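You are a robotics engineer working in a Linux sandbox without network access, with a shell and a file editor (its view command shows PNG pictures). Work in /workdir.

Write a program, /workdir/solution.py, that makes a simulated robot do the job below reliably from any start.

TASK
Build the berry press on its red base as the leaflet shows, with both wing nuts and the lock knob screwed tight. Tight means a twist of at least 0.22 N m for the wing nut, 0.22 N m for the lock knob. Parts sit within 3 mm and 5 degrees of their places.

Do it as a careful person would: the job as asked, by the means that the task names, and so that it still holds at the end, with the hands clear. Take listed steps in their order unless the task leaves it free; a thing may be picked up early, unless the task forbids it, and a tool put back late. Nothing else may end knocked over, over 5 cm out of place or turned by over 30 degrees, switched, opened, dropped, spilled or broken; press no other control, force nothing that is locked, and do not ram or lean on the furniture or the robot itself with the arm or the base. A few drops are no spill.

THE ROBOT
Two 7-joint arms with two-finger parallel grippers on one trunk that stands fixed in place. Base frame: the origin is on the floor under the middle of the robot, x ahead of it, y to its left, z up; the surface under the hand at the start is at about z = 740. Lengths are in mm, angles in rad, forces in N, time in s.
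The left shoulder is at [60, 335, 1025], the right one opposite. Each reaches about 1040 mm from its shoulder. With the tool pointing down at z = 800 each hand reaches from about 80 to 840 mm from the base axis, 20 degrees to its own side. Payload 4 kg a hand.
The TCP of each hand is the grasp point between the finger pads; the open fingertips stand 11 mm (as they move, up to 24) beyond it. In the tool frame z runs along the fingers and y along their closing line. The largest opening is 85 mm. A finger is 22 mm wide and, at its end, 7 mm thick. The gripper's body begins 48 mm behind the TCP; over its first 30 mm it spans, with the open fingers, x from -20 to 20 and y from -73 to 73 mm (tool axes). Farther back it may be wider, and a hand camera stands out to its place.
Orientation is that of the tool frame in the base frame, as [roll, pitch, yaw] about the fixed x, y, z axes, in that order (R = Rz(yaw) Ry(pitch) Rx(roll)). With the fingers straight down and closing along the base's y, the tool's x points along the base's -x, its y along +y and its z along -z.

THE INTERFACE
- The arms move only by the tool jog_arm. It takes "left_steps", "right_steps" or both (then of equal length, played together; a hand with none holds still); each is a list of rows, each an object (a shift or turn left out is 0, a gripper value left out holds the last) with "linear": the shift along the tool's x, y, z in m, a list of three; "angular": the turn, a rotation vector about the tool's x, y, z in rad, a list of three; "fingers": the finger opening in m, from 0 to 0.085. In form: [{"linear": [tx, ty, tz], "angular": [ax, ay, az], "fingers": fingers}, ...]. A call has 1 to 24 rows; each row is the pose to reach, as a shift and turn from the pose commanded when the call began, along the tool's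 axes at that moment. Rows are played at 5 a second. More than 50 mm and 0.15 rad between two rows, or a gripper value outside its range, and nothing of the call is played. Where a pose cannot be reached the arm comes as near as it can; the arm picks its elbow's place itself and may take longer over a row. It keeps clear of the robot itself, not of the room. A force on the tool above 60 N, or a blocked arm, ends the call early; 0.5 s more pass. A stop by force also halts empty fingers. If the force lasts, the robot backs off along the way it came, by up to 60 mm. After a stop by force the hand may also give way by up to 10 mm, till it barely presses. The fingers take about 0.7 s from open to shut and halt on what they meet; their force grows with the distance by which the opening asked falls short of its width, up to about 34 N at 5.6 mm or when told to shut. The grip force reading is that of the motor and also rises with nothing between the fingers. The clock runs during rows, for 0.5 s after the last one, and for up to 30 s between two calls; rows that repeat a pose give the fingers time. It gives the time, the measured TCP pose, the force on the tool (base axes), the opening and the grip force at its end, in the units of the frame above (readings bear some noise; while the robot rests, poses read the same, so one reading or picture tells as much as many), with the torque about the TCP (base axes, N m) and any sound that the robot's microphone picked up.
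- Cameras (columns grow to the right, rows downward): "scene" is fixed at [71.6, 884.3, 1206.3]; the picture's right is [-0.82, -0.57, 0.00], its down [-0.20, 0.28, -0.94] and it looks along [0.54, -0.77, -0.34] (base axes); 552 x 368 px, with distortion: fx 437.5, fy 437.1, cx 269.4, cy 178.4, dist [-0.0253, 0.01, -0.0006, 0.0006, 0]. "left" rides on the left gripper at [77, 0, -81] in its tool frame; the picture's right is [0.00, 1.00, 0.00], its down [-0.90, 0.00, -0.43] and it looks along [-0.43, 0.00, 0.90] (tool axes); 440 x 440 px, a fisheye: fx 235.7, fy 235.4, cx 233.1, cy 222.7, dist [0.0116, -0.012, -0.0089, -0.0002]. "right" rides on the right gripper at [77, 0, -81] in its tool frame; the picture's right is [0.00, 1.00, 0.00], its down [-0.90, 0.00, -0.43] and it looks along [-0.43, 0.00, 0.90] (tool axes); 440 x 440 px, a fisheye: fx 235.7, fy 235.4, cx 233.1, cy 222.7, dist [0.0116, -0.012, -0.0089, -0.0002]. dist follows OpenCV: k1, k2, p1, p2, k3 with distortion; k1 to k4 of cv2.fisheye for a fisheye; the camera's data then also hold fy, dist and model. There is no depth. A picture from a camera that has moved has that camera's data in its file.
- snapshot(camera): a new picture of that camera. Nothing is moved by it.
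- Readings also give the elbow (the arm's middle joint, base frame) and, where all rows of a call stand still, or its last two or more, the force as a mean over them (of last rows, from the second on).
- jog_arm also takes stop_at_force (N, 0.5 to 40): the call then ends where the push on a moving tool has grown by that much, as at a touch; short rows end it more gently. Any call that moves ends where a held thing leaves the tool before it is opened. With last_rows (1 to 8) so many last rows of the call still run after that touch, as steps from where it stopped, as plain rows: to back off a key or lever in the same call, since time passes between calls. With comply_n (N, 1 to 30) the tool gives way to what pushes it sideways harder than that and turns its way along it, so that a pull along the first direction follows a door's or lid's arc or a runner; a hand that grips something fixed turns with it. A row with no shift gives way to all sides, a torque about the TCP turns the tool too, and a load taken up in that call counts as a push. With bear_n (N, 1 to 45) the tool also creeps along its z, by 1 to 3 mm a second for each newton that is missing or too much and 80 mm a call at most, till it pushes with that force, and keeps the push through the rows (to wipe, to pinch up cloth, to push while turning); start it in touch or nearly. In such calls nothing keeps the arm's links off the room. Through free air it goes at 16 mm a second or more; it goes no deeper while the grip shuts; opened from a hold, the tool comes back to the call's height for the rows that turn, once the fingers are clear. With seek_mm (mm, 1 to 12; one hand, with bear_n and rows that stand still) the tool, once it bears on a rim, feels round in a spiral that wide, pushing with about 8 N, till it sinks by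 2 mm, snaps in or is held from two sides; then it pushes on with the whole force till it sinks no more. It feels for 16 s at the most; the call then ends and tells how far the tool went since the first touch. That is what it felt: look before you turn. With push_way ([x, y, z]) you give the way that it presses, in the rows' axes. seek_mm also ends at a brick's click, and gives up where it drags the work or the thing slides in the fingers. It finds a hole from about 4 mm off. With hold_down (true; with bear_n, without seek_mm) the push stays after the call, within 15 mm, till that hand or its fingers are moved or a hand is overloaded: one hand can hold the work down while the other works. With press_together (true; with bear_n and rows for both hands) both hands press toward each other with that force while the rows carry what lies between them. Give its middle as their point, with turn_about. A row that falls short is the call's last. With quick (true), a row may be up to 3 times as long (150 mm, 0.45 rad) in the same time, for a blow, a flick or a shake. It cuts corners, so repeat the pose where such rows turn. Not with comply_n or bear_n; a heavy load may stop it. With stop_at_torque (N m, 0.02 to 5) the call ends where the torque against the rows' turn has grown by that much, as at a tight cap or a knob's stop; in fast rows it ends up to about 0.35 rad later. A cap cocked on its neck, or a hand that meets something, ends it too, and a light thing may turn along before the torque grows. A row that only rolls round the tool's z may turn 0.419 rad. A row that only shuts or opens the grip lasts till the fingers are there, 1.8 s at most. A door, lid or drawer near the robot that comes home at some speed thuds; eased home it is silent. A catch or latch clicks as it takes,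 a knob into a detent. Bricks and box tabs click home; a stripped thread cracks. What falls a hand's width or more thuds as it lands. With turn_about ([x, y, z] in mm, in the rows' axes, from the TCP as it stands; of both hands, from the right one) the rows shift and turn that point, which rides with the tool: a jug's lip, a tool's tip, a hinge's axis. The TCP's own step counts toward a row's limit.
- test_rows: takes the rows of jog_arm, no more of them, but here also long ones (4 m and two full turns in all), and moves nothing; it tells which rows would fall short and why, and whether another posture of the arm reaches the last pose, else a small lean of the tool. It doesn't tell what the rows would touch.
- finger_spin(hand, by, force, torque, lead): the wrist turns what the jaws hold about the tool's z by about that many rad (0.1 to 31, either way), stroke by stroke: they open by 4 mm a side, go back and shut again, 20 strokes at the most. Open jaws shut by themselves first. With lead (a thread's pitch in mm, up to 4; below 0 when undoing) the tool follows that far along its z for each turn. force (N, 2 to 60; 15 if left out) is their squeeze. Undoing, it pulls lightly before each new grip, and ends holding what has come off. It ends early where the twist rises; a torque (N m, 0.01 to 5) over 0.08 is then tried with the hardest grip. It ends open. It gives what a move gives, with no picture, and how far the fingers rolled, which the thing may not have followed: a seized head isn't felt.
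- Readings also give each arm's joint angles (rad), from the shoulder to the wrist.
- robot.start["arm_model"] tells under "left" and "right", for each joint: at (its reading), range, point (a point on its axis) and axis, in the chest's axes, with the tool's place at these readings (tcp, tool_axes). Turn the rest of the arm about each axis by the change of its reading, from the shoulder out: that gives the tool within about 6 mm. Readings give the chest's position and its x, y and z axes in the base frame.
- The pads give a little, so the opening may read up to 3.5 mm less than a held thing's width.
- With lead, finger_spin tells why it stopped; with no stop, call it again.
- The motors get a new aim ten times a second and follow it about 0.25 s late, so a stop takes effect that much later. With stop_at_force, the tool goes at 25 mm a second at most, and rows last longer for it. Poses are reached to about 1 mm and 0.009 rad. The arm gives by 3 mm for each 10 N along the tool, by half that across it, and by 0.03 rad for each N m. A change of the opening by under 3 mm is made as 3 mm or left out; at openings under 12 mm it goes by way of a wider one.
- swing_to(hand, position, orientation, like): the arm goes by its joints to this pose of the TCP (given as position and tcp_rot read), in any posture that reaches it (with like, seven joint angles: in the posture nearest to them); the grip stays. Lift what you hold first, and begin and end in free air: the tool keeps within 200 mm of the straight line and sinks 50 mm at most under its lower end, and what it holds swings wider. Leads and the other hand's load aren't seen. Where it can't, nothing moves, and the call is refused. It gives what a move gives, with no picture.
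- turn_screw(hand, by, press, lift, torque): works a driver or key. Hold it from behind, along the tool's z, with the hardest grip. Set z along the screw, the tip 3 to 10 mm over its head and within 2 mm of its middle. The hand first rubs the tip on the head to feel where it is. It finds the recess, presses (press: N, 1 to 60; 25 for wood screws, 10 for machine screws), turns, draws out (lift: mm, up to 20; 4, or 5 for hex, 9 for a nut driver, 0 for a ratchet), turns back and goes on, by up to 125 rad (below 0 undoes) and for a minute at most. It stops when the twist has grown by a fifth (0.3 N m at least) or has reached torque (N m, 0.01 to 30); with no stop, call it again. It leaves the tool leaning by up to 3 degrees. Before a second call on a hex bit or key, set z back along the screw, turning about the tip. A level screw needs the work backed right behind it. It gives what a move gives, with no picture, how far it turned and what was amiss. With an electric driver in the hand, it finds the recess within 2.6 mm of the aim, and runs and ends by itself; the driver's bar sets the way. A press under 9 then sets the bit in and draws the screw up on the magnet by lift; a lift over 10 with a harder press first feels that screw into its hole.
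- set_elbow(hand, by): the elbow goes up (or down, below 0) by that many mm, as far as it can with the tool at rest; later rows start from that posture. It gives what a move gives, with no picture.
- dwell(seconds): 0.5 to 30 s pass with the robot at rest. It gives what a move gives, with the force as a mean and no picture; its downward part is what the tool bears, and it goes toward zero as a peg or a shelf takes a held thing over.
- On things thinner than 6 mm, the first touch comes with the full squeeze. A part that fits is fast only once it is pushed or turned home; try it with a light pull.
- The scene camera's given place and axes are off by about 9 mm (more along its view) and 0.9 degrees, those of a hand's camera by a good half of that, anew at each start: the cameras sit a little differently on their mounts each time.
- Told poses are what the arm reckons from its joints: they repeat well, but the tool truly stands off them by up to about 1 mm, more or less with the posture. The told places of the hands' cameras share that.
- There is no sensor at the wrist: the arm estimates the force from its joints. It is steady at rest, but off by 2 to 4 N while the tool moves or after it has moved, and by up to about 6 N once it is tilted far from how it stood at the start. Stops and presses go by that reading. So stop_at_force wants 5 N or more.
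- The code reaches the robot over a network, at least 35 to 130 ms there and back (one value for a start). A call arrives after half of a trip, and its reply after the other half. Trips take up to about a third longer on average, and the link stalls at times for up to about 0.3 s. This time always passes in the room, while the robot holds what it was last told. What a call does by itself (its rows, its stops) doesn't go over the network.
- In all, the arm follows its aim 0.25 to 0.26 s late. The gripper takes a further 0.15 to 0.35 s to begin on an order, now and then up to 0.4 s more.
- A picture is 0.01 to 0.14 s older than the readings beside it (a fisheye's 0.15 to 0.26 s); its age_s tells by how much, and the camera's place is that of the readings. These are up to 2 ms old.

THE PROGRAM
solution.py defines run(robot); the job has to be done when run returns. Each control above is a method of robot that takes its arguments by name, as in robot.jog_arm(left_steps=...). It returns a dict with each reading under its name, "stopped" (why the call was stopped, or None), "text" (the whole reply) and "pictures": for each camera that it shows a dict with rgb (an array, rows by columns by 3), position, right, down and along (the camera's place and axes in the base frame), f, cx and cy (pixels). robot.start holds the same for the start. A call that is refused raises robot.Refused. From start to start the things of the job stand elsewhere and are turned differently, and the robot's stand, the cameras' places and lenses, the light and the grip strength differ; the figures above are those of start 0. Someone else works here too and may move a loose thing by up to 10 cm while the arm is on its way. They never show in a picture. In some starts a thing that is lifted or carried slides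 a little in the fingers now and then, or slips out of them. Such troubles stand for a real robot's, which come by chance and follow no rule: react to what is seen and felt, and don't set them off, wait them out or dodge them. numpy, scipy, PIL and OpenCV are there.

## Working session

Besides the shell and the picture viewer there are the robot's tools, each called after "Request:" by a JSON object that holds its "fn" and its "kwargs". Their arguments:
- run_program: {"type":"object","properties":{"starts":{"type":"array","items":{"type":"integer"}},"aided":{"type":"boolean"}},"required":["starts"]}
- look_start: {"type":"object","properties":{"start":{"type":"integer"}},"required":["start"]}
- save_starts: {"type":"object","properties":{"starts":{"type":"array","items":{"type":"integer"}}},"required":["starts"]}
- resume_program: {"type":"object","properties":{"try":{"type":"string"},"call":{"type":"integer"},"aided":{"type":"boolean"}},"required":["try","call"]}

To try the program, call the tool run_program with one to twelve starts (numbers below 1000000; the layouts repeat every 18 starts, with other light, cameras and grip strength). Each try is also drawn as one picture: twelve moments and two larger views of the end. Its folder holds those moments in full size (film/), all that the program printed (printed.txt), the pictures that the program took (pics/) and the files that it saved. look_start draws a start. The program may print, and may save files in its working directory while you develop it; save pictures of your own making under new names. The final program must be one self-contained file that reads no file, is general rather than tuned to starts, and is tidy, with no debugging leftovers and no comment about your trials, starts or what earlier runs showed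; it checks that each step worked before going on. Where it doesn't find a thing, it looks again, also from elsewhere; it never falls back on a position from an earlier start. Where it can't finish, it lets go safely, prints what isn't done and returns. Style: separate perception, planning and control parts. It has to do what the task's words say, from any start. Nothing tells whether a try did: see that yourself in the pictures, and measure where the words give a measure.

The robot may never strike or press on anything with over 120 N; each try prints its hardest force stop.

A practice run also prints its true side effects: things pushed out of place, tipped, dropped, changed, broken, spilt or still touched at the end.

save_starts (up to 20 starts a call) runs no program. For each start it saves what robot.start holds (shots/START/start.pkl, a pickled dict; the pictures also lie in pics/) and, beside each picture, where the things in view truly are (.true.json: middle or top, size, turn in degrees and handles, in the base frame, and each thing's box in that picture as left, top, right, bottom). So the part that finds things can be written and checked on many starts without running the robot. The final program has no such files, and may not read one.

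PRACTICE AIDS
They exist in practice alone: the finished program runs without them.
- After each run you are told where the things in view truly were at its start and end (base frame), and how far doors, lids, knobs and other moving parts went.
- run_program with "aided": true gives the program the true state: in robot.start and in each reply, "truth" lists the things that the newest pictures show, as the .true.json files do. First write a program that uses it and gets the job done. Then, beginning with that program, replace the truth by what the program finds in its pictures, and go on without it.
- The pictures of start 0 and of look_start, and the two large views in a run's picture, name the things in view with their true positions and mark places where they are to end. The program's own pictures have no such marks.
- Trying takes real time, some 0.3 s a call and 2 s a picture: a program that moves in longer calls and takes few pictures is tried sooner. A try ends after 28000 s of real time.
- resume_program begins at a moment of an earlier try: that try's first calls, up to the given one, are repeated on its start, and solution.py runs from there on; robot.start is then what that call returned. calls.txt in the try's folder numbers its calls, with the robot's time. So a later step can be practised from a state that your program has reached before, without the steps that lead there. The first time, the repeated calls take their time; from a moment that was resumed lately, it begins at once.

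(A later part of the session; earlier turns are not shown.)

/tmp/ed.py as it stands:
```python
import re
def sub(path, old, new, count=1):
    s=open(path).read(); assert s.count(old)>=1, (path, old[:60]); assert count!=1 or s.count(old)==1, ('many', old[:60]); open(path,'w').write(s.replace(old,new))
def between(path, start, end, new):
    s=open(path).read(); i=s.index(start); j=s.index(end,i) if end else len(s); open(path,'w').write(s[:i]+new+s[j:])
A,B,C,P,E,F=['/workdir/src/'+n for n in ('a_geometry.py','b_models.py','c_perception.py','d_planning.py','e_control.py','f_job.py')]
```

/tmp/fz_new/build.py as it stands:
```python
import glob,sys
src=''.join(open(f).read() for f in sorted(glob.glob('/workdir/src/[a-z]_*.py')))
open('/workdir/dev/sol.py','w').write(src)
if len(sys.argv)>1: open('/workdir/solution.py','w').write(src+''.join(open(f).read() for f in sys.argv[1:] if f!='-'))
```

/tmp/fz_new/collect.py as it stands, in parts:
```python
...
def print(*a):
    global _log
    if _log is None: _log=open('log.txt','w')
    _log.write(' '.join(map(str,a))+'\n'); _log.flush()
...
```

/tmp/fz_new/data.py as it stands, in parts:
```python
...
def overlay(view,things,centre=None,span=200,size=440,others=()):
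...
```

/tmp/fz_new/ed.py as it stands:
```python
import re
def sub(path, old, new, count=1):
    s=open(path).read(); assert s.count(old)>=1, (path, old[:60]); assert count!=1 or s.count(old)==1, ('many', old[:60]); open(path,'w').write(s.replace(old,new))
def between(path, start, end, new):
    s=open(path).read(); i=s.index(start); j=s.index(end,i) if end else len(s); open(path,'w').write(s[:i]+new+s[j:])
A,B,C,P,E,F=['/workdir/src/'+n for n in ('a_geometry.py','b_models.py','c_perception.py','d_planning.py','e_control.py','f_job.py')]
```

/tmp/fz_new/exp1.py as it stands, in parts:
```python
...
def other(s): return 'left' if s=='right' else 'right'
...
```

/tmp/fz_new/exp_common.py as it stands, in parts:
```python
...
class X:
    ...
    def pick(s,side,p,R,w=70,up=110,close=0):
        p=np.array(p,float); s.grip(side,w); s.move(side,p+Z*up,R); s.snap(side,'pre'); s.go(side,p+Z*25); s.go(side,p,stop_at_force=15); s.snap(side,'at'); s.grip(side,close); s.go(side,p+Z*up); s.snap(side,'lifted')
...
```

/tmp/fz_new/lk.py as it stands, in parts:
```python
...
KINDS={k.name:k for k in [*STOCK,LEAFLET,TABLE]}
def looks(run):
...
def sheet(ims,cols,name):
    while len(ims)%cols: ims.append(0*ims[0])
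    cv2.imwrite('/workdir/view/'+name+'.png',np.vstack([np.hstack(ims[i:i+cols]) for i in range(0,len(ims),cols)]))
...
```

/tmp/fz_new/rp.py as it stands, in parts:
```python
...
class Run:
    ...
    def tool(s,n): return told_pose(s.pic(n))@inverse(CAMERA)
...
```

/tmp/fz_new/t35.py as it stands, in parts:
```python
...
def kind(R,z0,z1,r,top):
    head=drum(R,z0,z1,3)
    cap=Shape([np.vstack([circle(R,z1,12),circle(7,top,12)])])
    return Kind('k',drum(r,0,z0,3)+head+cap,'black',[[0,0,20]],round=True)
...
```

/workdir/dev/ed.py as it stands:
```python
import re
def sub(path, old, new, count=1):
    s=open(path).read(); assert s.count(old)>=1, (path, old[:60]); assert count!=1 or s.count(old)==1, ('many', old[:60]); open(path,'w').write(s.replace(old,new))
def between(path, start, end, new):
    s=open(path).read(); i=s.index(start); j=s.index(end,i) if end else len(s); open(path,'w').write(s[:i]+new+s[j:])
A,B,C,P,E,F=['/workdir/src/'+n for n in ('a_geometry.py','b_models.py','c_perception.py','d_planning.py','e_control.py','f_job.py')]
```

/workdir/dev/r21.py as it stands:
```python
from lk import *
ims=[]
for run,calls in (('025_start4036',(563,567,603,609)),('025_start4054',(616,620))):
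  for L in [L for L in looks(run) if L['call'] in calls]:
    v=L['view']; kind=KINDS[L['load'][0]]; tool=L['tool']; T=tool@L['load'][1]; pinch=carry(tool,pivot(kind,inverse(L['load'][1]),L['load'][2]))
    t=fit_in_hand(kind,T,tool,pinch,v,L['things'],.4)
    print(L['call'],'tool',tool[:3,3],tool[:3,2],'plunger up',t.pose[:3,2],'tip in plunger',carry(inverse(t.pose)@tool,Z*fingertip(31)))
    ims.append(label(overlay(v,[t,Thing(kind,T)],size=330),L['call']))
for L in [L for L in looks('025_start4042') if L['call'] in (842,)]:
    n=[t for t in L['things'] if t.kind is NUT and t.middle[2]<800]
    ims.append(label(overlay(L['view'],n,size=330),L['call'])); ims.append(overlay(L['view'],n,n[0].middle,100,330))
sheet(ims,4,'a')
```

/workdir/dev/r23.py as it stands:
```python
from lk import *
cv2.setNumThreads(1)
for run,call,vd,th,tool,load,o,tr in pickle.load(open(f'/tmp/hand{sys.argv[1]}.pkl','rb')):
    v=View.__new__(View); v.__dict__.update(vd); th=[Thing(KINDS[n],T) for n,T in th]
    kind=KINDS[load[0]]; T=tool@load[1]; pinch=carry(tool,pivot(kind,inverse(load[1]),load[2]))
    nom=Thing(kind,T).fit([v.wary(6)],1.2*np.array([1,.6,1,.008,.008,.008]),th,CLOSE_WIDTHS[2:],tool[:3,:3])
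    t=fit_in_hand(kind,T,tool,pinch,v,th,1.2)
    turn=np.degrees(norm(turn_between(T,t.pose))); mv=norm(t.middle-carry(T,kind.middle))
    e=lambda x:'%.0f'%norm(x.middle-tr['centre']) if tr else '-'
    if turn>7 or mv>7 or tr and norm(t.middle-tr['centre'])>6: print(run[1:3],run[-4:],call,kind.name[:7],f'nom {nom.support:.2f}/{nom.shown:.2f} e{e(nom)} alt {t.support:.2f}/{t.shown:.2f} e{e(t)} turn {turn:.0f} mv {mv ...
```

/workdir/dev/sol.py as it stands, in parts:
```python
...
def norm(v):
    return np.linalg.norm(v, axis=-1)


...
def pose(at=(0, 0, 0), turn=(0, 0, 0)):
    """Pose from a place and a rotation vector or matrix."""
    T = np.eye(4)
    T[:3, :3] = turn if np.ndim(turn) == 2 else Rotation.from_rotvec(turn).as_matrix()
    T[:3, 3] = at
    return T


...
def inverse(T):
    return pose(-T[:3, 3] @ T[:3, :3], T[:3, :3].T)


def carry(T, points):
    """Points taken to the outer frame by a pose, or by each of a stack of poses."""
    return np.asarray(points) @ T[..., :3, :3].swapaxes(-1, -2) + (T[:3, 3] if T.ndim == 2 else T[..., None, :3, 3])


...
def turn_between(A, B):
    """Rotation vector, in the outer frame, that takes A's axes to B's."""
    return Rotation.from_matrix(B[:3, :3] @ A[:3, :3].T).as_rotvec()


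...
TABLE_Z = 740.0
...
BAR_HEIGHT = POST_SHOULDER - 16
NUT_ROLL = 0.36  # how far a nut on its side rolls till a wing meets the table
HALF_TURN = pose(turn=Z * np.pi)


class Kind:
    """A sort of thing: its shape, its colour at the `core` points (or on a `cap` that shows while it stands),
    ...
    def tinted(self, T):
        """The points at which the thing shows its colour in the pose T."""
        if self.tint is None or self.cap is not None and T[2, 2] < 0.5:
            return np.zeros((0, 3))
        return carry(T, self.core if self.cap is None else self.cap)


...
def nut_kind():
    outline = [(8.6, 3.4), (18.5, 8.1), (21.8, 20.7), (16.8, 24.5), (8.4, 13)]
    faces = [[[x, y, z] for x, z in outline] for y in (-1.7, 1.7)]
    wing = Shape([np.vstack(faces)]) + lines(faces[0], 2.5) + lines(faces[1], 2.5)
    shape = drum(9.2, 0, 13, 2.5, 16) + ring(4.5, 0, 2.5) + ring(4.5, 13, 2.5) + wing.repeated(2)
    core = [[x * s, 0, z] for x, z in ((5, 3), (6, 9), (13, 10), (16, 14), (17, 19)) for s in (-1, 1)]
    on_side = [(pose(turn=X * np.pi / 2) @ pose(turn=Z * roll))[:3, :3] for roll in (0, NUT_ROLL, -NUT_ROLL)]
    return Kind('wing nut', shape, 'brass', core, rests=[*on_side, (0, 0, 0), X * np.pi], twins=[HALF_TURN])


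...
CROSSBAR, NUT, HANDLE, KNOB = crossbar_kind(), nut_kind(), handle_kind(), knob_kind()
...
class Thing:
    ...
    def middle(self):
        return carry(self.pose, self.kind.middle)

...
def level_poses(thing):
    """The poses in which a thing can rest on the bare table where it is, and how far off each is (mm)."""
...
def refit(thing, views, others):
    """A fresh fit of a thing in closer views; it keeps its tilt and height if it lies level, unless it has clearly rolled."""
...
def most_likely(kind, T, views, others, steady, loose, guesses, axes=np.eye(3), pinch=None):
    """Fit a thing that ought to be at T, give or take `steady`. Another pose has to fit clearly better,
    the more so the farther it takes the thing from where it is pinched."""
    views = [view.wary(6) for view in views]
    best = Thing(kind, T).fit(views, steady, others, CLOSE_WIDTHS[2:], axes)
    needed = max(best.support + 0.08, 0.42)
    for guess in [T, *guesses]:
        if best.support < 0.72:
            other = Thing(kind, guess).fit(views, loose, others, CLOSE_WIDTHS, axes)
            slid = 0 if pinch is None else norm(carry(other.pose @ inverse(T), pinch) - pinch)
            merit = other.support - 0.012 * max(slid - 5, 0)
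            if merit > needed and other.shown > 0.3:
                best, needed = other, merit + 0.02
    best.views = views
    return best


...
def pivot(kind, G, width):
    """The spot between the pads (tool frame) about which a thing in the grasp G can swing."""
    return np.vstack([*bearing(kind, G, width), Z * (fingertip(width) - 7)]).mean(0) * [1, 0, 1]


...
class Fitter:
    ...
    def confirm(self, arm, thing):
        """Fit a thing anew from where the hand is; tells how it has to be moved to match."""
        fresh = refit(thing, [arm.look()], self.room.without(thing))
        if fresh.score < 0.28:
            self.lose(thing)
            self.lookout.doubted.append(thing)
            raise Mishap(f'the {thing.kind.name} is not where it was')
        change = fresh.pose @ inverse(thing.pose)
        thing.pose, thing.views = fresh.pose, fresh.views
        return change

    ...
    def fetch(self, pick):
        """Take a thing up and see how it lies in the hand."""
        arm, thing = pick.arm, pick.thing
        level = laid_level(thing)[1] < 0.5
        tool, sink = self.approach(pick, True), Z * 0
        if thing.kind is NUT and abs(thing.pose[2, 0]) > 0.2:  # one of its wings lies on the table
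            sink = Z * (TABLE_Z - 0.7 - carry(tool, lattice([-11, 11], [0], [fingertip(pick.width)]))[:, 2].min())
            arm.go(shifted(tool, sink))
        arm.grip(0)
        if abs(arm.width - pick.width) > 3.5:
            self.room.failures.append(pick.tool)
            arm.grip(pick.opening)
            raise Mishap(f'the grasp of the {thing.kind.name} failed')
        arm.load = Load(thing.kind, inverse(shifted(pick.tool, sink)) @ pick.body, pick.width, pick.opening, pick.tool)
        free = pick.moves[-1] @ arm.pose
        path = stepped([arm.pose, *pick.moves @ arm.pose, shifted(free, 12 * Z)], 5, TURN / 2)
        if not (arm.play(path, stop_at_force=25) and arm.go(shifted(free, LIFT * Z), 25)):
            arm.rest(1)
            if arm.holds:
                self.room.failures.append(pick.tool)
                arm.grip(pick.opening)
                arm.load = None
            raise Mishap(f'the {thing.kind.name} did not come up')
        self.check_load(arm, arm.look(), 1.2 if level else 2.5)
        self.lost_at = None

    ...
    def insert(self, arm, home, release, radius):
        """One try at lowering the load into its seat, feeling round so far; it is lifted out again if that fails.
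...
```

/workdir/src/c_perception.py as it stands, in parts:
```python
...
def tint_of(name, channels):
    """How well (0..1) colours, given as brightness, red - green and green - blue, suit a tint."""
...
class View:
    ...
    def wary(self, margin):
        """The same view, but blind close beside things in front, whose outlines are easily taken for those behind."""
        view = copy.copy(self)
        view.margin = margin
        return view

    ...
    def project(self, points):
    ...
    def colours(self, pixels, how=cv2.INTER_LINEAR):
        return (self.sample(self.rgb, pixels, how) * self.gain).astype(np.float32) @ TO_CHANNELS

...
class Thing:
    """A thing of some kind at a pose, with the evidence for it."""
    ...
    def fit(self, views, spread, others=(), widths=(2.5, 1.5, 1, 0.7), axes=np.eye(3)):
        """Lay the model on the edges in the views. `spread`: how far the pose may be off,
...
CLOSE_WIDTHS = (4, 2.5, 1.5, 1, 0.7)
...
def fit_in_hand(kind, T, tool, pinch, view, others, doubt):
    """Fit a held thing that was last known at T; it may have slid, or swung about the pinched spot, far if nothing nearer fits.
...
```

```bash
cd /workdir; sed -n '/^class Grasps/,/^def grasps_of/p' src/d_planning.py; sed -n '/    def ways/,/    def wriggle/p' src/d_planning.py; tail -40 runs/025_start4042/log.txt | cut -c1-200
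```

```text
class Grasps:
    """Tool poses in a thing's frame, with the width that is held, the opening round it and a cost.
    `hung` are these poses once the thing is lifted; they differ where it swings in the fingers."""

    def __init__(self, poses, widths, openings, costs, hung=None):
        self.poses, self.widths, self.openings, self.costs = map(np.array, (poses, widths, openings, costs))
        self.hung = self.poses if hung is None else np.array(hung)

    def drawn_back(self, by):
        return Grasps(backed(self.poses, by), self.widths, self.openings, self.costs + 0.6 * by, backed(self.hung, by))

    def only(self, rows):
        return Grasps(self.poses[rows], self.widths[rows], self.openings[rows], self.costs[rows], self.hung[rows])

    def lifted(self):
        return Grasps(self.hung, self.widths, self.openings, self.costs)


def bearing(kind, G, width):
    """For each pad, those of its points (tool frame, 1.5 mm apart) that bear on a thing in the grasp G."""
    pad = lattice(np.arange(-9.75, 10, 1.5), [width / 2 - 0.9], fingertip(width) - np.arange(1.25, 30, 1.5))
    return [points[kind.shape.gap(carry(G, points), 0, 1) < 0] for points in (pad, pad * [1, -1, 1])]


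def pivot(kind, G, width):
    """The spot between the pads (tool frame) about which a thing in the grasp G can swing."""
    return np.vstack([*bearing(kind, G, width), Z * (fingertip(width) - 7)]).mean(0) * [1, 0, 1]


def pinches(kind, spots, closing, ahead, width, tilts, depths, plays=(12,), wanted_area=120, cost=0.0):
    """Grasps that close along an axis on spots of a thing; tilts (degrees) turn the fingers about that axis,
    depths say how far the tips pass the spot, plays how much wider the fingers come."""
    rows = []
    for spot, tilt, depth in itertools.product(spots, np.radians(tilts), depths):
        z = Rotation.from_rotvec(closing * tilt).apply(ahead)
        for side in (1, -1):
            G = aimed(spot + z * (depth - fingertip(width)), z, np.cross(side * closing, z))
            area = 2.25 * min(map(len, bearing(kind, G, width)))
            for play in plays if area > 0.4 * wanted_area else ():
                balls = gripper_balls(width + play)
                points = np.vstack([carry(backed(G, back), balls[:, :3]) for back in (0, 12)])
                if kind.shape.gap(points, np.tile(balls[:, 3], 2), 2).min() > 1.5:
                    rows.append((G, width, width + play, cost + 3 * ramp(area, wanted_area, 0) ** 2 * 2 + ramp(play, 14, 0)))
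    return rows


def in_sight(points, width):
    """Which points, given in the tool frame, the hand's camera sees."""
    return (unit(points - CAMERA[:3, 3]) @ CAMERA[:3, 2] > 0.66) & ~gripper_shape(width).hides(points, CAMERA[:3, 3])


@functools.lru_cache(maxsize=None)
def grasps_of(kind):
    def ways(self, kind, places, costs, grasps, *demands, **more):
        """All free ways to hold a thing at some places, cheapest first."""
        turns = turns_of(kind)
        place, turn, grasp = np.indices((len(places), len(turns), len(grasps.poses))).reshape(3, -1)
        body = (places[:, None] @ turns)[place, turn]
        tool = body @ grasps.poses[grasp]
        low = carry(tool, [[0, 0, -112], [82, 0, -97]])[..., 2] - [44, 24]
        cost = grasps.costs[grasp] / 2 + np.array(costs)[place] + np.arccos(np.clip(-tool[:, 2, 2], -1, 1)) ** 2
        ways = Ways(place=place, grasp=grasp, body=body, tool=tool, cost=cost,
                    width=grasps.widths[grasp], opening=grasps.openings[grasp])
        return self.free(ways[(tool[:, 2, 2] < 0.1) & (low.min(1) > TABLE_Z)], *demands, **more)

    def free(self, ways, rise, arms, skip=(), slide=np.zeros(3), margin=1.0):
        """Those ways that an arm reaches and in which the hand touches nothing, be it open and drawing back,
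        or shut, sliding and rising; cheapest first."""
        found = []
        for arm in arms:
            posture, strain = self.reachable(arm, ways.tool, [backed(ways.tool, STAND_OFF), shifted(ways.tool, slide + rise * Z)])
            found.append(dict(ways.__dict__, arm=np.full(len(ways), arm), posture=posture,
                              cost=ways.cost + strain + 0.3 * arm.parked))
        ways = Ways(**{name: np.concatenate([part[name] for part in found]) for name in found[0]}).cheapest_first()
        moves = [(0, Z * 0), (None, Z * 0), (25, Z * 0), (50, Z * 0), (STAND_OFF, Z * 0), (None, slide + Z * 18), (None, slide + Z * 40)]
        moves += [(None, slide * share) for share in (0.5, 1) if slide.any()]
        for back, shift in moves:
            if len(ways):
                tools = shifted(backed(ways.tool, back or 0), shift)
                gap = self.hand_gap(tools, ways.width if back is None else ways.opening, skip)
                ways.cost = ways.cost + np.where(gap > (2.5 if back else margin), 0.7 * ramp(gap, 6, 1) ** 2, np.inf)
                ways = ways.cheapest_first()
        return ways

    def way_out(self, thing):
        """The shortest level slide (often none) after which a thing can be lifted, or None. Nothing gets under the rest."""
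        if thing.middle[2] > TABLE_Z + POST_SHOULDER:
            return np.zeros(3)
        rests = [other for other in self.things if other.kind is REST]
        skin = carry(thing.pose, thing.kind.skin)
        sunk = min(self.gap(skin[None] + Z * 3, 0.0, [thing])[0], 0)
        slides = [heading(angle) * far for far in (20, 40, 65, 95, 130) for angle in np.arange(16) * np.pi / 8]
        for slide in [np.zeros(3)] + slides:
            shifts = np.vstack([np.linspace(0, 1, 7)[1:, None] * slide + Z * 3, slide + Z * np.array([[8], [14], [22], [32], [45], [60]])])
            gaps = self.gap(skin + shifts[:, None], 0.0, [thing] if slide.any() else [thing, *rests])
            if gaps.min() > max(sunk, -2) - 1.5 and (not slide.any() or gaps[6:].min() > 3):
                return slide
        return None

    def spots(self, kind, near, drops=(0,)):
        """Free places on the table, or a little over it, where a thing can be let go for a new grasp; their costs,
        and the rise from there."""
        grid = carry(self.table.pose, lattice(np.arange(-300, 200, 25), np.arange(-500, 501, 25), [0]))
        free = np.min([thing.gap(grid + Z * z, 0.0, 250) for thing in self.things for z in (4, 45)], axis=0)
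        edge = carry(inverse(self.table.pose), grid)[:, 0] + TABLE_HALF[0]
        extent = max(norm(kind.corners[:, :2]).max(), 0.7 * kind.radius)
        far = np.min([norm((grid - arm.chain.shoulder)[:, :2]) for arm in self.arms], axis=0)
        costs = 2 * ramp(free - extent, 100, 15) + 2 * ramp(far, 540, 740) + 2 * ramp(far, 420, 300) \
            + ramp(edge - extent, 70, 20) + norm(grid - near) / 500
        costs[(free < extent + 15) | (edge < extent + 20)] = np.inf
        places, prices = [], []
        for _ in range(7):
            spot, cost = grid[costs.argmin()], costs.min()
            costs[norm(grid - spot) < 110] = np.inf
            for rest, drop in itertools.product(kind.rests, drops):
                for yaw in np.arange(1 if kind.round and abs(rest[2, 2]) > 0.99 else 12) * np.pi / 6:
                    places.append(pose(spot + Z * drop, Z * yaw) @ rest)
                    prices.append(cost + 2.5 * min(np.arccos(rest[2, 2]), 2) ** 2 + 1.2 * drop ** 0.5)
        return np.array(places), np.array(prices), LIFT

    def best_pick(self, thing, places, costs, rise):
        """The best way to take a thing so that it can be put at one of the places, or None."""
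        kind, slide, best = thing.kind, self.way_out(thing), None
        for shallower in (0, 2, 4) if slide is not None else ():
            if best and best.cost < min(costs) + 3 + shallower:
                break
            grasps = grasps_of(kind).drawn_back(shallower)
            picks = self.ways(kind, thing.pose[None], [norm(slide) / 20], grasps, LIFT, self.arms, [thing], slide)
            order = list(dict.fromkeys(picks.grasp))
            for batch in (order[first:first + 16] for first in range(0, len(order), 16)):
                some = picks[np.isin(picks.grasp, batch)]
                if best and best.cost < some.cost[0] + min(costs) + 1:
                    break
                arms = [arm for arm in self.arms if arm in some.arm]
                puts = self.ways(kind, places, costs, grasps.only(batch).lifted(), rise, arms, [thing], margin=2.5)
                match = (some.grasp[:, None] == np.array(batch)[puts.grasp]) & (some.arm[:, None] == puts.arm)
                some.cost = some.cost + np.where(match, puts.cost, np.inf).min(1, initial=np.inf)
                some = some.cheapest_first()
                if some and (not best or some.cost[0] < best.cost):
                    best = some[0]
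                    best.thing, best.moves = thing, np.array([pose(3 * Z), pose(slide + 3 * Z)])
        return best

    def covered(self, thing, poses):
        """The share of a thing that would meet something if it were lifted from each of some poses."""
        skin = carry(poses, thing.kind.skin[::len(thing.kind.skin) // 50 + 1])
        return (self.gap(skin[:, :, None] + lattice([0], [0], [10, 21, 32, 43, 54]), 0.0, [thing], 5) < 4.5).mean(1)

    def wriggle(self, thing, tool, width):
[751 1167s] SEARCH EVERYWHERE wing nut
[781 1203s]  missing {'wing nut': 1}
[781 1203s] SEARCH NEAR [ 428.9 -513.9  849. ]
[790 1226s]  missing {'wing nut': 1}
[790 1226s] SEARCH NEAR [ 738.8 -399.5  755.8]
[799 1244s]  missing {'wing nut': 1}
[799 1244s] SEARCH EVERYWHERE wing nut
[829 1283s]  missing {}
[829 1283s] SEARCH NEAR [  196.5 -1049.2   749.2]
[838 1304s]  missing {}
[838 1304s] FETCH wing nut at [  196.2 -1049.7   749.2] right tilt 25 w 43.6 cost 14.6 direct False moves 2 [0. 0. 3.]
[842 1320s] MISHAP the wing nut is not where it was
[844 1322s] SEARCH NEAR [  196.2 -1049.7   749.2]
[854 1338s]  missing {'wing nut': 1}
[854 1338s] SEARCH EVERYWHERE wing nut
[885 1386s]  missing {'wing nut': 1}
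[885 1386s] SEARCH NEAR [ 428.9 -513.9  849. ]
[894 1408s]  missing {'wing nut': 1}
[894 1408s] SEARCH NEAR [ 738.8 -399.5  755.8]
[903 1422s]  missing {'wing nut': 1}
[903 1422s] SEARCH EVERYWHERE wing nut
[933 1459s]  missing {'wing nut': 1}
[933 1459s] SEARCH NEAR [ 428.9 -513.9  849. ]
[943 1486s]  missing {'wing nut': 1}
[943 1486s] SEARCH NEAR [ 738.8 -399.5  755.8]
[952 1506s]  missing {'wing nut': 1}
[952 1506s] SEARCH EVERYWHERE wing nut
[982 1545s]  missing {'wing nut': 1}
[982 1545s] SEARCH NEAR [ 428.9 -513.9  849. ]
[992 1572s]  missing {'wing nut': 1}
[992 1572s] SEARCH NEAR [ 738.8 -399.5  755.8]
[1001 1586s]  missing {'wing nut': 1}
[1001 1586s] SEARCH EVERYWHERE wing nut
[1031 1621s]  missing {'wing nut': 1}
[1031 1621s] SEARCH NEAR [ 428.9 -513.9  849. ]
[1040 1642s]  missing {'wing nut': 1}
[1040 1642s] SEARCH NEAR [ 738.8 -399.5  755.8]
[1049 1657s]  missing {'wing nut': 1}
[1049 1657s] STUCK a wing nut is nowhere to be seen
[1050 1663s] END cpu 163
```

```bash
cd /workdir; python3 - <<'EOF'
import sys
sys.path.insert(0,'dev')
from ed import *
sub(C,'''    """Fit a thing that ought to be at T, give or take `steady`. Another pose has to fit clearly better,
    the more so the farther it takes the thing from where it is pinched."""''','''    """Fit a thing that ought to be at T, give or take `steady`. Another pose has to fit clearly better,
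    the more so the farther it takes the thing from where it is pinched, and not merely by hiding the thing."""''')
sub(C,'''    needed = max(best.support + 0.08, 0.42)
''','''    needed, in_view = max(best.support + 0.08, 0.42), max(0.75 * best.shown * (best.support > 0.33), 0.3)
''')
sub(C,'''merit > needed and other.shown > 0.3:''','''merit > needed and other.shown > in_view:''')
sub(B,'''NUT_ROLL = 0.36  # how far a nut on its side rolls till a wing meets the table
''','''NUT_ROLL, NUT_PITCH = 0.36, 0.58  # how far a nut on its side rolls till one wing meets the table, or tips till both do
''')
sub(B,'''    return Kind('wing nut', shape, 'brass', core, rests=[*on_side, (0, 0, 0), X * np.pi], twins=[HALF_TURN])''',
'''    return Kind('wing nut', shape, 'brass', core, rests=[*on_side, (0, 0, 0), X * np.pi, X * (np.pi / 2 + NUT_PITCH)], twins=[HALF_TURN])''')
sub(F,'''        if thing.kind is NUT and abs(thing.pose[2, 0]) > 0.2:  # one of its wings lies on the table
''','''        if thing.kind is NUT and pick.width > 40 and carry(thing.pose, WING_TIPS)[:, 2].min() < TABLE_Z + 6:
''')
sub(B,'''HALF_TURN = pose(turn=Z * np.pi)
''','''WING_TIPS = np.array([[-21.8, 0, 20.7], [21.8, 0, 20.7]])
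HALF_TURN = pose(turn=Z * np.pi)
''')
EOF
cd dev; python3 build.py; python3 r23.py 0 > /tmp/r23_new0.txt & python3 r23.py 1 > /tmp/r23_new1.txt; wait; diff <(cat /tmp/r23_old0.txt /tmp/r23_old1.txt) <(cat /tmp/r23_new0.txt /tmp/r23_new1.txt); python3 r21.py; cat lk.py
```

```text
5d4
< 17 3039 298 stave nom 0.59/0.54 e1 alt 0.68/0.31 e15 turn 19 mv 14
48d46
< 25 4043 304 stave nom 0.41/0.79 e- alt 0.53/0.33 e- turn 83 mv 62
563 tool [ 552.3 -483.2  937. ] [ 0.21 -0.05 -0.98] plunger up [-0.   -0.01  1.  ] tip in plunger [ -0.77   2.67 114.27]
567 tool [ 667.4 -105.4 1053.6] [ 0.2   0.08 -0.98] plunger up [-0.01  0.    1.  ] tip in plunger [ -0.59   1.28 112.79]
603 tool [662.3 -96.7 908.2] [ 0.64 -0.48 -0.6 ] plunger up [ 0.   -0.01  1.  ] tip in plunger [ -0.61   9.21 117.27]
609 tool [ 660.9 -107.1 1050.2] [ 0.8   0.12 -0.59] plunger up [-0.96 -0.12  0.27] tip in plunger [ -0.9   -3.2  112.84]
616 tool [ 556.3 -483.7  930.4] [ 0.2  -0.06 -0.98] plunger up [ 0.   -0.01  1.  ] tip in plunger [ -0.5    3.48 104.83]
620 tool [ 672.7 -103.4 1047.6] [ 0.19  0.08 -0.98] plunger up [0.5  0.26 0.82] tip in plunger [ -0.84  13.42 115.44]
from data import *
import sol
from sol import *
KINDS={k.name:k for k in [*STOCK,LEAFLET,TABLE]}
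def looks(run):
    d=glob.glob(f'/workdir/runs/{run}')[0]; out=[]
    with open(d+'/looks.pkl','rb') as f:
        while True:
            try: L=pickle.load(f)
            except EOFError: break
            v=View.__new__(View); v.__dict__.update(L['view']); v.rgb=cv2.imdecode(v.rgb,1); v.margin=0.; L['view']=v
            L['things']=[Thing(KINDS[t[0]],t[1]) for t in L['things']]; out.append(L)
    return out
def true_of(L,kind,near):
    c=[t for t in L['truth'] if NAMES.get(t['name'].split()[-1])==kind.name]
    return min(c,key=lambda t:norm(t['centre']-near)) if c else None
def sheet(ims,cols,name):
    while len(ims)%cols: ims.append(0*ims[0])
    cv2.imwrite('/workdir/view/'+name+'.png',np.vstack([np.hstack(ims[i:i+cols]) for i in range(0,len(ims),cols)]))
def label(im,s): cv2.putText(im,str(s),(4,16),0,.5,(0,255,255),1,cv2.LINE_AA); return im
def state(run,call=10**9):
    d=glob.glob(f'/workdir/runs/{run}')[0]
    n=max(k for k in (int(f.split('_')[-1][:-4]) for f in glob.glob(d+'/state_*.pkl')) if k<=call)
    st=pickle.load(open(f'{d}/state_{n}.pkl','rb')); st['T']=[]
    for nme,T,su,co,sh in st['things']:
        t=Thing(KINDS[nme],T); t.support,t.colour,t.shown=su,co,sh; st['T'].append(t)
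    st['tab']=Thing(TABLE,st['table']); return st
def pics(run,a,b,st,width=85):
    """views of the pictures between two calls"""
    d=glob.glob(f'/workdir/runs/{run}')[0]; out=[]
    rows=[l.split() for l in open(d+'/calls.log') if ' snapshot ' in l]
    files=sorted((int(f.split('/')[-1].split('_')[0]),f) for f in glob.glob(d+'/pics/*.json') if 'true' not in f)
    for r,(n,f) in zip(rows,[x for x in files if x[0]]):
        n=int(r[0])
        if a<=n<=b:
            p=json.load(open(f)); p['rgb']=cv2.imread(f[:-4]+'png')[...,::-1].copy(); side='left' in f.split('/')[-1]
            tool=told_pose(p)@inverse(CAMERA); v=View(p,tool@st['arms'][1-side][0],[(width,tool)]); v.gain=st['arms'][1-side][1]; v.balance(st['table']); v.n=n; out.append(v)
    return out
```

View /workdir/view/a.png

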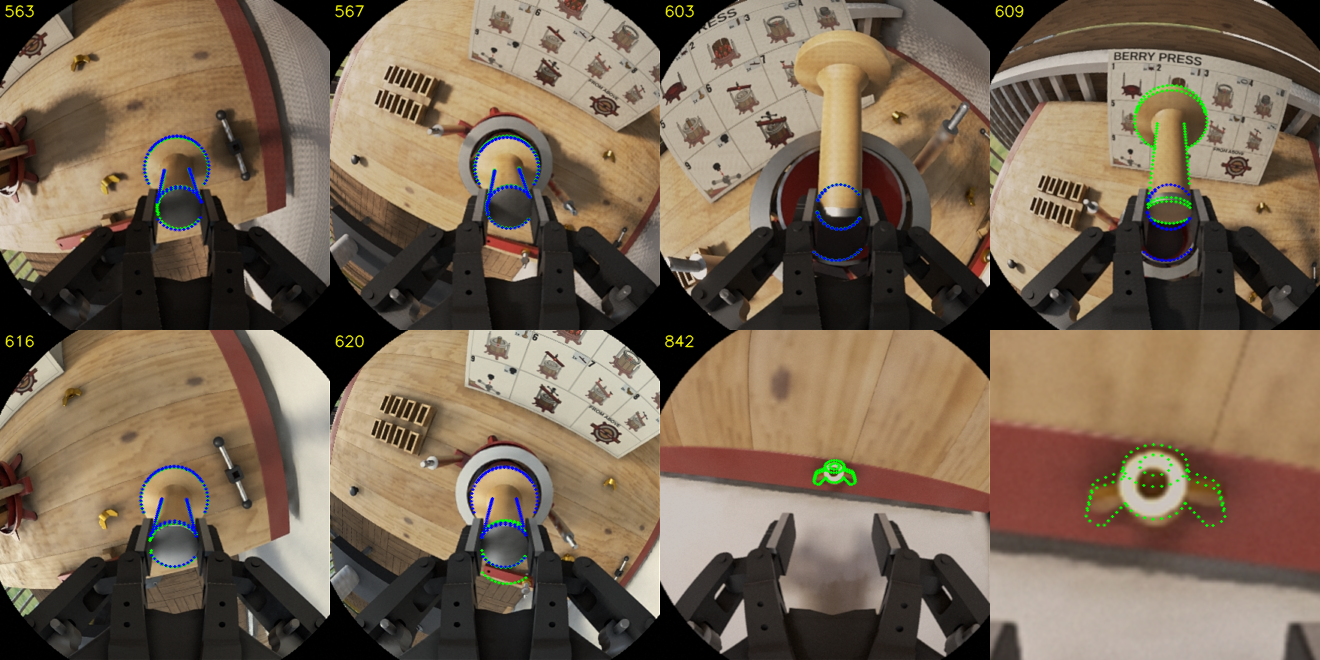

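```bash
cd /workdir/dev; cat > r24.py <<'EOF'
from lk import *
for run,calls in (('025_start4036',(563,567,603,609)),('025_start4054',(616,620,625))):
  for L in [L for L in looks(run) if L['call'] in calls]:
    v=L['view']; kind=KINDS[L['load'][0]]; tool=L['tool']; T=tool@L['load'][1]; pinch=carry(tool,pivot(kind,inverse(L['load'][1]),L['load'][2]))
    nom=Thing(kind,T).fit([v.wary(6)],.4*np.array([1,.6,1,.008,.008,.008]),L['things'],CLOSE_WIDTHS[2:],tool[:3,:3])
    t=fit_in_hand(kind,T,tool,pinch,v,L['things'],.4)
    print(L['call'],f'nom {nom.support:.2f}/{nom.shown:.2f} alt {t.support:.2f}/{t.shown:.2f} turn {np.degrees(norm(turn_between(T,t.pose))):.0f} rise {(t.middle-nom.middle)[2]:.0f}')
EOF
python3 r24.py; sed -n '/^class View/,/^def settle_on_edges/p' ../src/c_perception.py
```

```text
563 nom 0.46/0.90 alt 0.54/0.90 turn 0 rise -3
567 nom 0.54/0.90 alt 0.54/0.90 turn 0 rise 0
603 nom 0.17/0.48 alt 0.17/0.48 turn 0 rise 0
609 nom 0.35/0.61 alt 0.59/0.88 turn 74 rise 43
616 nom 0.49/0.83 alt 0.49/0.83 turn 0 rise 0
620 nom 0.46/0.81 alt 0.55/0.62 turn 35 rise 8
625 nom 0.61/0.49 alt 0.76/0.69 turn 31 rise 9
class View:
    """A picture with its camera's pose and the grippers that may stand in the way."""

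    def __init__(self, picture, camera, grippers=()):
        self.camera, self.eye, self.grippers = camera, camera[:3, 3], grippers
        self.focal = np.array([picture['f'], picture['fy']])
        self.centre = np.array([picture['cx'], picture['cy']])
        self.dist, self.fisheye = np.array(picture['dist'], float), picture['model'] == 'fisheye'
        self.rgb = picture['rgb']
        self.gain, self.margin = np.ones(3), 0.0

    def wary(self, margin):
        """The same view, but blind close beside things in front, whose outlines are easily taken for those behind."""
        view = copy.copy(self)
        view.margin = margin
        return view

    @property
    def channels(self):
        return cv2.transform(self.rgb.astype(np.float32), (TO_CHANNELS.T * self.gain).astype(np.float32))

    def project(self, points):
        p = (points - self.eye) @ self.camera[:3, :3]
        k = self.dist
        if self.fisheye:
            off = np.hypot(p[..., 0], p[..., 1]) + 1e-9
            angle = np.arctan2(off, p[..., 2])
            a2 = np.minimum(angle, 1.2) ** 2
            scale = angle * (1 + a2 * (k[0] + a2 * (k[1] + a2 * (k[2] + a2 * k[3])))) / off
        else:
            depth = np.maximum(p[..., 2], 1e-3)
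            r2 = np.minimum((p[..., 0] ** 2 + p[..., 1] ** 2) / depth ** 2, 2)
            scale = (1 + r2 * (k[0] + r2 * k[1])) / depth
        return p[..., :2] * scale[..., None] * self.focal + self.centre

    def in_frame(self, pixels):
        u, v = pixels[..., 0], pixels[..., 1]
        inside = (u > 3) & (v > 3) & (u < self.rgb.shape[1] - 4) & (v < self.rgb.shape[0] - 4)
        return inside & (np.hypot(u - self.centre[0], v - self.centre[1]) < 236) if self.fisheye else inside

    def sees(self, points, others=()):
        """Which points are in the picture and hidden by no gripper and none of the other things."""
        seen = self.in_frame(self.project(points))
        for width, T in self.grippers:
            if seen.any():
                back = inverse(T)
                seen[seen] = ~gripper_shape(width).hides(carry(back, points[seen]), carry(back, self.eye), -0.7)
        for other, aside in itertools.product(others, {-self.margin, self.margin}):
            seen[seen] = ~other.hides(points[seen], self.eye + aside * self.camera[:3, 0])
        return seen

    @staticmethod
    def sample(image, pixels, how=cv2.INTER_LINEAR):
        flat = pixels.astype(np.float32).reshape(len(pixels), -1, 2)
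        return cv2.remap(image, flat, None, how).reshape(pixels.shape[:-1] + image.shape[2:])

    def colours(self, pixels, how=cv2.INTER_LINEAR):
        return (self.sample(self.rgb, pixels, how) * self.gain).astype(np.float32) @ TO_CHANNELS

    def balance(self, table):
        """Scale the colours so that the bare table top looks the same in every picture."""
        top = carry(table, lattice(np.arange(-330, 331, 15), np.arange(-540, 541, 15), [0]))
        top = top[norm(top - self.eye) < 600]
        top = top[self.sees(top)]
        if len(top) > 30:
            rgb = self.sample(self.rgb, self.project(top)).astype(float) + 1
            warm = rgb[(rgb[:, 0] > 1.15 * rgb[:, 2]) & (rgb[:, 1] > 0.7 * rgb[:, 0])]
            if len(warm) > 20:
                self.gain = TABLE_COLOUR / np.median(warm[warm[:, 1] >= np.percentile(warm[:, 1], 30)], axis=0)

    def edges_near(self, points, tangents, reach):
        """Edges across the given lines: the lines' normals, and offsets (px) and weights of edges."""
        pixels = self.project(points)
        along = unit(self.project(points + 0.05 * tangents) - pixels)
        normal = along[:, ::-1] * [1, -1]
        steps = np.arange(-reach - 1.5, reach + 1.51, 0.5)
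        spots = pixels[:, None, None] + normal[:, None, None] * steps[:, None, None] \
            + along[:, None, None] * np.array([-1.2, 0, 1.2])[:, None]
        profile = self.colours(spots, cv2.INTER_CUBIC).mean(2)
        slope = norm(profile[:, 3:] - profile[:, :-3]) / np.sqrt((profile[:, 3:, 0] + profile[:, :-3, 0] + 30) / 110)
        before, here, after = slope[:, :-2], slope[:, 1:-1], slope[:, 2:]
        peak = (here >= before) & (here > after)
        offset = steps[2:-3] + 0.25 + 0.25 * peak * (before - after) / np.minimum(before - 2 * here + after, -1e-6)
        return normal, offset, peak * here ** 2 / (here ** 2 + 64)

    def slopes(self, points, normal):
        """How far (px) each point moves along its normal for each mm that it is shifted."""
        pixels = self.project(points)
        return np.column_stack([((self.project(points + 0.01 * axis) - pixels) * normal).sum(1) for axis in (X, Y, Z)]) * 100


def settle_on_edges(jacobian, offsets, weights, width, prior, pull):
```

```bash
cd /workdir; python3 - <<'EOF'
import sys
sys.path.insert(0,'dev')
from ed import *
sub(C,'''    needed, in_view = max(best.support + 0.08, 0.42), max(0.75 * best.shown * (best.support > 0.33), 0.3)
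''','''    needed, in_view = max(best.support + 0.08, 0.42), max(0.9 * best.shown * (best.support > 0.33), 0.3)
''')
sub(C,'''            merit = other.support - 0.012 * max(slid - 5, 0)
            if merit > needed and other.shown > in_view:''','''            merit = other.support * min(other.shown / in_view, 1) - 0.012 * max(slid - 5, 0)
            if merit > needed and other.shown > 0.3:''')
EOF
cd dev; python3 build.py; python3 r23.py 0 > /tmp/r23_new0.txt & python3 r23.py 1 > /tmp/r23_new1.txt; wait; diff <(cat /tmp/r23_old0.txt /tmp/r23_old1.txt) <(cat /tmp/r23_new0.txt /tmp/r23_new1.txt); python3 r24.py
cat > r25.py <<'EOF'
from lk import *
ims=[]
for L in [L for L in looks('025_start4042') if L['call'] in (842,)]:
    n=[t for t in L['things'] if t.kind is NUT and t.middle[2]<800][0]
    n.views=[]
    others=[t for t in L['things'] if t is not n]
    print([round(off,1) for T,off in level_poses(n)])
    f=refit(n,[L['view']],others); print(f.score,f.support,f.colour,f.pose[2,:3],f.middle)
    ims.append(overlay(L['view'],[f],f.middle,100,330))
sheet(ims,1,'a')
EOF
python3 r25.py; cat t3.py
```

```text
5d4
< 17 3039 298 stave nom 0.59/0.54 e1 alt 0.68/0.31 e15 turn 19 mv 14
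48d46
< 25 4043 304 stave nom 0.41/0.79 e- alt 0.53/0.33 e- turn 83 mv 62
563 nom 0.46/0.90 alt 0.54/0.90 turn 0 rise -3
567 nom 0.54/0.90 alt 0.54/0.90 turn 0 rise 0
603 nom 0.17/0.48 alt 0.17/0.48 turn 0 rise 0
609 nom 0.35/0.61 alt 0.59/0.88 turn 74 rise 43
616 nom 0.49/0.83 alt 0.49/0.83 turn 0 rise 0
620 nom 0.46/0.81 alt 0.46/0.81 turn 0 rise 0
625 nom 0.61/0.49 alt 0.76/0.69 turn 31 rise 9
[np.float64(0.0), np.float64(7.9), np.float64(43.0), np.float64(7.9), np.float64(43.0), np.float64(21.4), np.float64(21.4), np.float64(24.7), np.float64(24.7), np.float64(8.2), np.float64(29.7)]
0.2988142147150801 0.6573160916132577 0.22085348 [-0.    0.84 -0.55] [  196.08 -1050.     748.14]
from data import *
from sol import *
cv2.setNumThreads(1)
for s in map(int,sys.argv[1:]):
    table,V=survey(s); t0=time.time(); tr=truth(s)
    TB=Thing(TABLE,table).fit(V,[20,20,.01,1e-4,1e-4,.05],widths=(8,6,4,3,2,1)); table=TB.pose
    V=[v for v in V if sum(w.side==v.side for w in V)>2]
    L=find_leaflet(V,TB); t1=time.time()
    F=find_things(V,table@pose([-70,0,0]),TABLE_HALF+[-45,25],3.0,STOCK,TB,[L]); out=''
    for th in sorted(F,key=lambda t:t.kind.name):
        c=th.middle; d=[norm(c-t['centre']) for t in tr if t['kind']==th.kind.name]; bad=d and min(d)>3.5
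        if bad or th.score<.5: out+=f" {th.kind.name.split()[-1][:3]} {th.score:.2f}"+(f"/d{min(d):.0f}@{c.round()}" if bad else '')
    l=inverse(table)@L.pose
    miss=[(t['kind'],t['centre']) for t in tr if not any(norm(th.middle-t['centre'])<15 and th.kind.name==t['kind'] for th in F)]+[k.name for k in(REST,RACK,KNOB) if not any(t.kind is k for t in F)]
    print(s,f'{time.time()-t1:.0f}s n={len(F)} leaf {L.score:.2f}',l[:3,3].round(),out,'MISS' if miss else '',*miss,flush=True)
    pickle.dump((table,L.pose,[(t.kind.name,t.pose,t.score) for t in F]),open(f'/workdir/dev/cache_world{s}.pkl','wb'))
```

```bash
cd /workdir/dev; sed -n 27,40p ../src/c_perception.py; cat >> r25.py <<'EOF'
v=L['view']; p=f.kind.tinted(f.pose); c=v.colours(v.project(p)); print(np.c_[f.kind.core,c.round(),tint_of('brass',c).round(2)])
EOF
python3 r25.py
```

```text
def tint_of(name, channels):
    """How well (0..1) colours, given as brightness, red - green and green - blue, suit a tint."""
    light = channels[..., 0]
    red, yellow = channels[..., 1] / (light + 12), channels[..., 2] / (light + 12)
    if name == 'red':
        return ramp(red - 1.5 * yellow, 0.0, 0.3)
    if name == 'oak':
        return ramp(red, 0.08, 0.16) * ramp(yellow - 0.4 * red, 0, 0.05) * ramp(yellow - red, 0.3, 0.2)
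    if name == 'brass':
        return ramp(yellow, 0.42, 0.6)
    if name == 'black':
        return ramp(light, 115, 80) * ramp(np.maximum(red, yellow), 0.2, 0.1)
    return ramp(light, 60, 90) * ramp(np.maximum(red, yellow), 0.21, 0.13)

[np.float64(0.0), np.float64(7.9), np.float64(43.0), np.float64(7.9), np.float64(43.0), np.float64(21.4), np.float64(21.4), np.float64(24.7), np.float64(24.7), np.float64(8.2), np.float64(29.7)]
0.2988142147150801 0.6573160916132577 0.22085348 [-0.    0.84 -0.55] [  196.08 -1050.     748.14]
[[ -5.     0.     3.   147.    17.    39.     0.  ]
 [  5.     0.     3.   174.    14.    26.     0.  ]
 [ -6.     0.     9.   191.     8.    17.     0.  ]
 [  6.     0.     9.   195.     9.     7.     0.  ]
 [-13.     0.    10.    86.    46.    56.     0.83]
 [ 13.     0.    10.    78.    42.    52.     0.89]
 [-16.     0.    14.    96.    45.    48.     0.13]
 [ 16.     0.    14.    80.    40.    44.     0.36]
 [-17.     0.    19.   102.    42.    40.     0.  ]
 [ 17.     0.    19.    85.    40.    34.     0.  ]]
```

View /workdir/view/a.png

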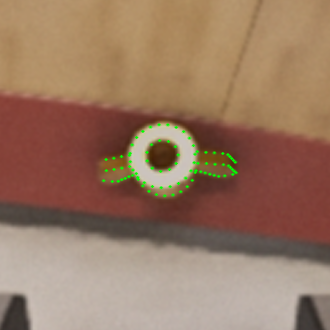

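```bash
cd /workdir; python3 - <<'EOF'
import sys
sys.path.insert(0,'dev')
from ed import *
sub(F,'''        if fresh.score < 0.28:
''','''        if fresh.score < 0.28 and fresh.support < 0.55:
''')
EOF
cd dev; python3 build.py; (python3 t3.py 0 1 2 3 5 6 7 8 > /tmp/t3a.txt 2>&1 &  python3 t3.py 9 10 11 12 14 15 16 17 > /tmp/t3b.txt 2>&1; wait); cat /tmp/t3a.txt /tmp/t3b.txt | cut -c1-220
```

```text
0 13s n=19 leaf 0.71 [130. -26. -15.]  
1 19s n=19 leaf 0.77 [129. -33. -15.]  
2 17s n=18 leaf 0.70 [105.  72. -14.]  MISS rest
3 21s n=18 leaf 0.83 [ 96.  60. -15.]  MISS rest
5 27s n=18 leaf 0.70 [ 97. -48. -15.]  sta 0.68/d4@[695. 173. 747.] MISS rest
6 22s n=19 leaf 0.67 [123. -35. -14.]  
7 29s n=18 leaf 0.88 [117.  39. -14.]  MISS rest
8 13s n=19 leaf 0.74 [119.  11. -15.]  
9 24s n=19 leaf 0.69 [126.  -3. -14.]  
10 31s n=19 leaf 0.73 [107. 105. -14.]  sta 0.49 
11 19s n=19 leaf 0.77 [119.  76. -14.]  
12 18s n=19 leaf 0.74 [104.  -0. -14.]  
14 12s n=19 leaf 0.65 [108. -32. -14.]  
15 29s n=18 leaf 0.80 [134.  65. -15.]  MISS ('stave', [556.0, 41.0, 746.0])
16 19s n=18 leaf 0.84 [110. -82. -15.]  MISS rest
17 22s n=19 leaf 0.68 [128. -23. -14.]  
```

```bash
cd /workdir; grep -n -i "sleeve" runs/025_start4039/log.txt | cut -c1-200 | head -70
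```

```text
110:[434 650s] FETCH sleeve at [ 710.2 -143.7  802.5] right tilt 12 w 4.6 cost 1.6 direct True moves 2 [0. 0. 3.]
112:[447 672s] MISHAP the sleeve did not come up
115:[457 686s] FETCH sleeve at [ 769.4 -267.8  786.5] left tilt 55 w 4.6 cost 4.8 direct False moves 2 [0. 0. 3.]
122:[486 736s] FETCH sleeve at [522.8 302.1 802.5] left tilt 0 w 4.6 cost 0.2 direct True moves 2 [0. 0. 3.]
124:[498 753s] MISHAP the sleeve did not come up
127:[509 771s] FETCH sleeve at [505.5 301.5 802.5] left tilt 0 w 4.6 cost 0.2 direct True moves 2 [0. 0. 3.]
128:[513 781s] MISHAP the sleeve is not where it was
131:[522 793s] FETCH sleeve at [521.1 286.3 802.5] left tilt 0 w 4.6 cost 0.2 direct True moves 2 [0. 0. 3.]
147:[574 928s] MISHAP the sleeve does not go in
152:[587 947s] FETCH sleeve at [519.8 294.7 802.5] left tilt 0 w 4.6 cost 0.2 direct True moves 2 [0. 0. 3.]
168:[639 1084s] MISHAP the sleeve does not go in
173:[652 1101s] FETCH sleeve at [520.6 296.8 802.5] left tilt 0 w 4.6 cost 0.2 direct True moves 2 [0. 0. 3.]
181:[684 1150s] STATE sleeve cpu 71
```

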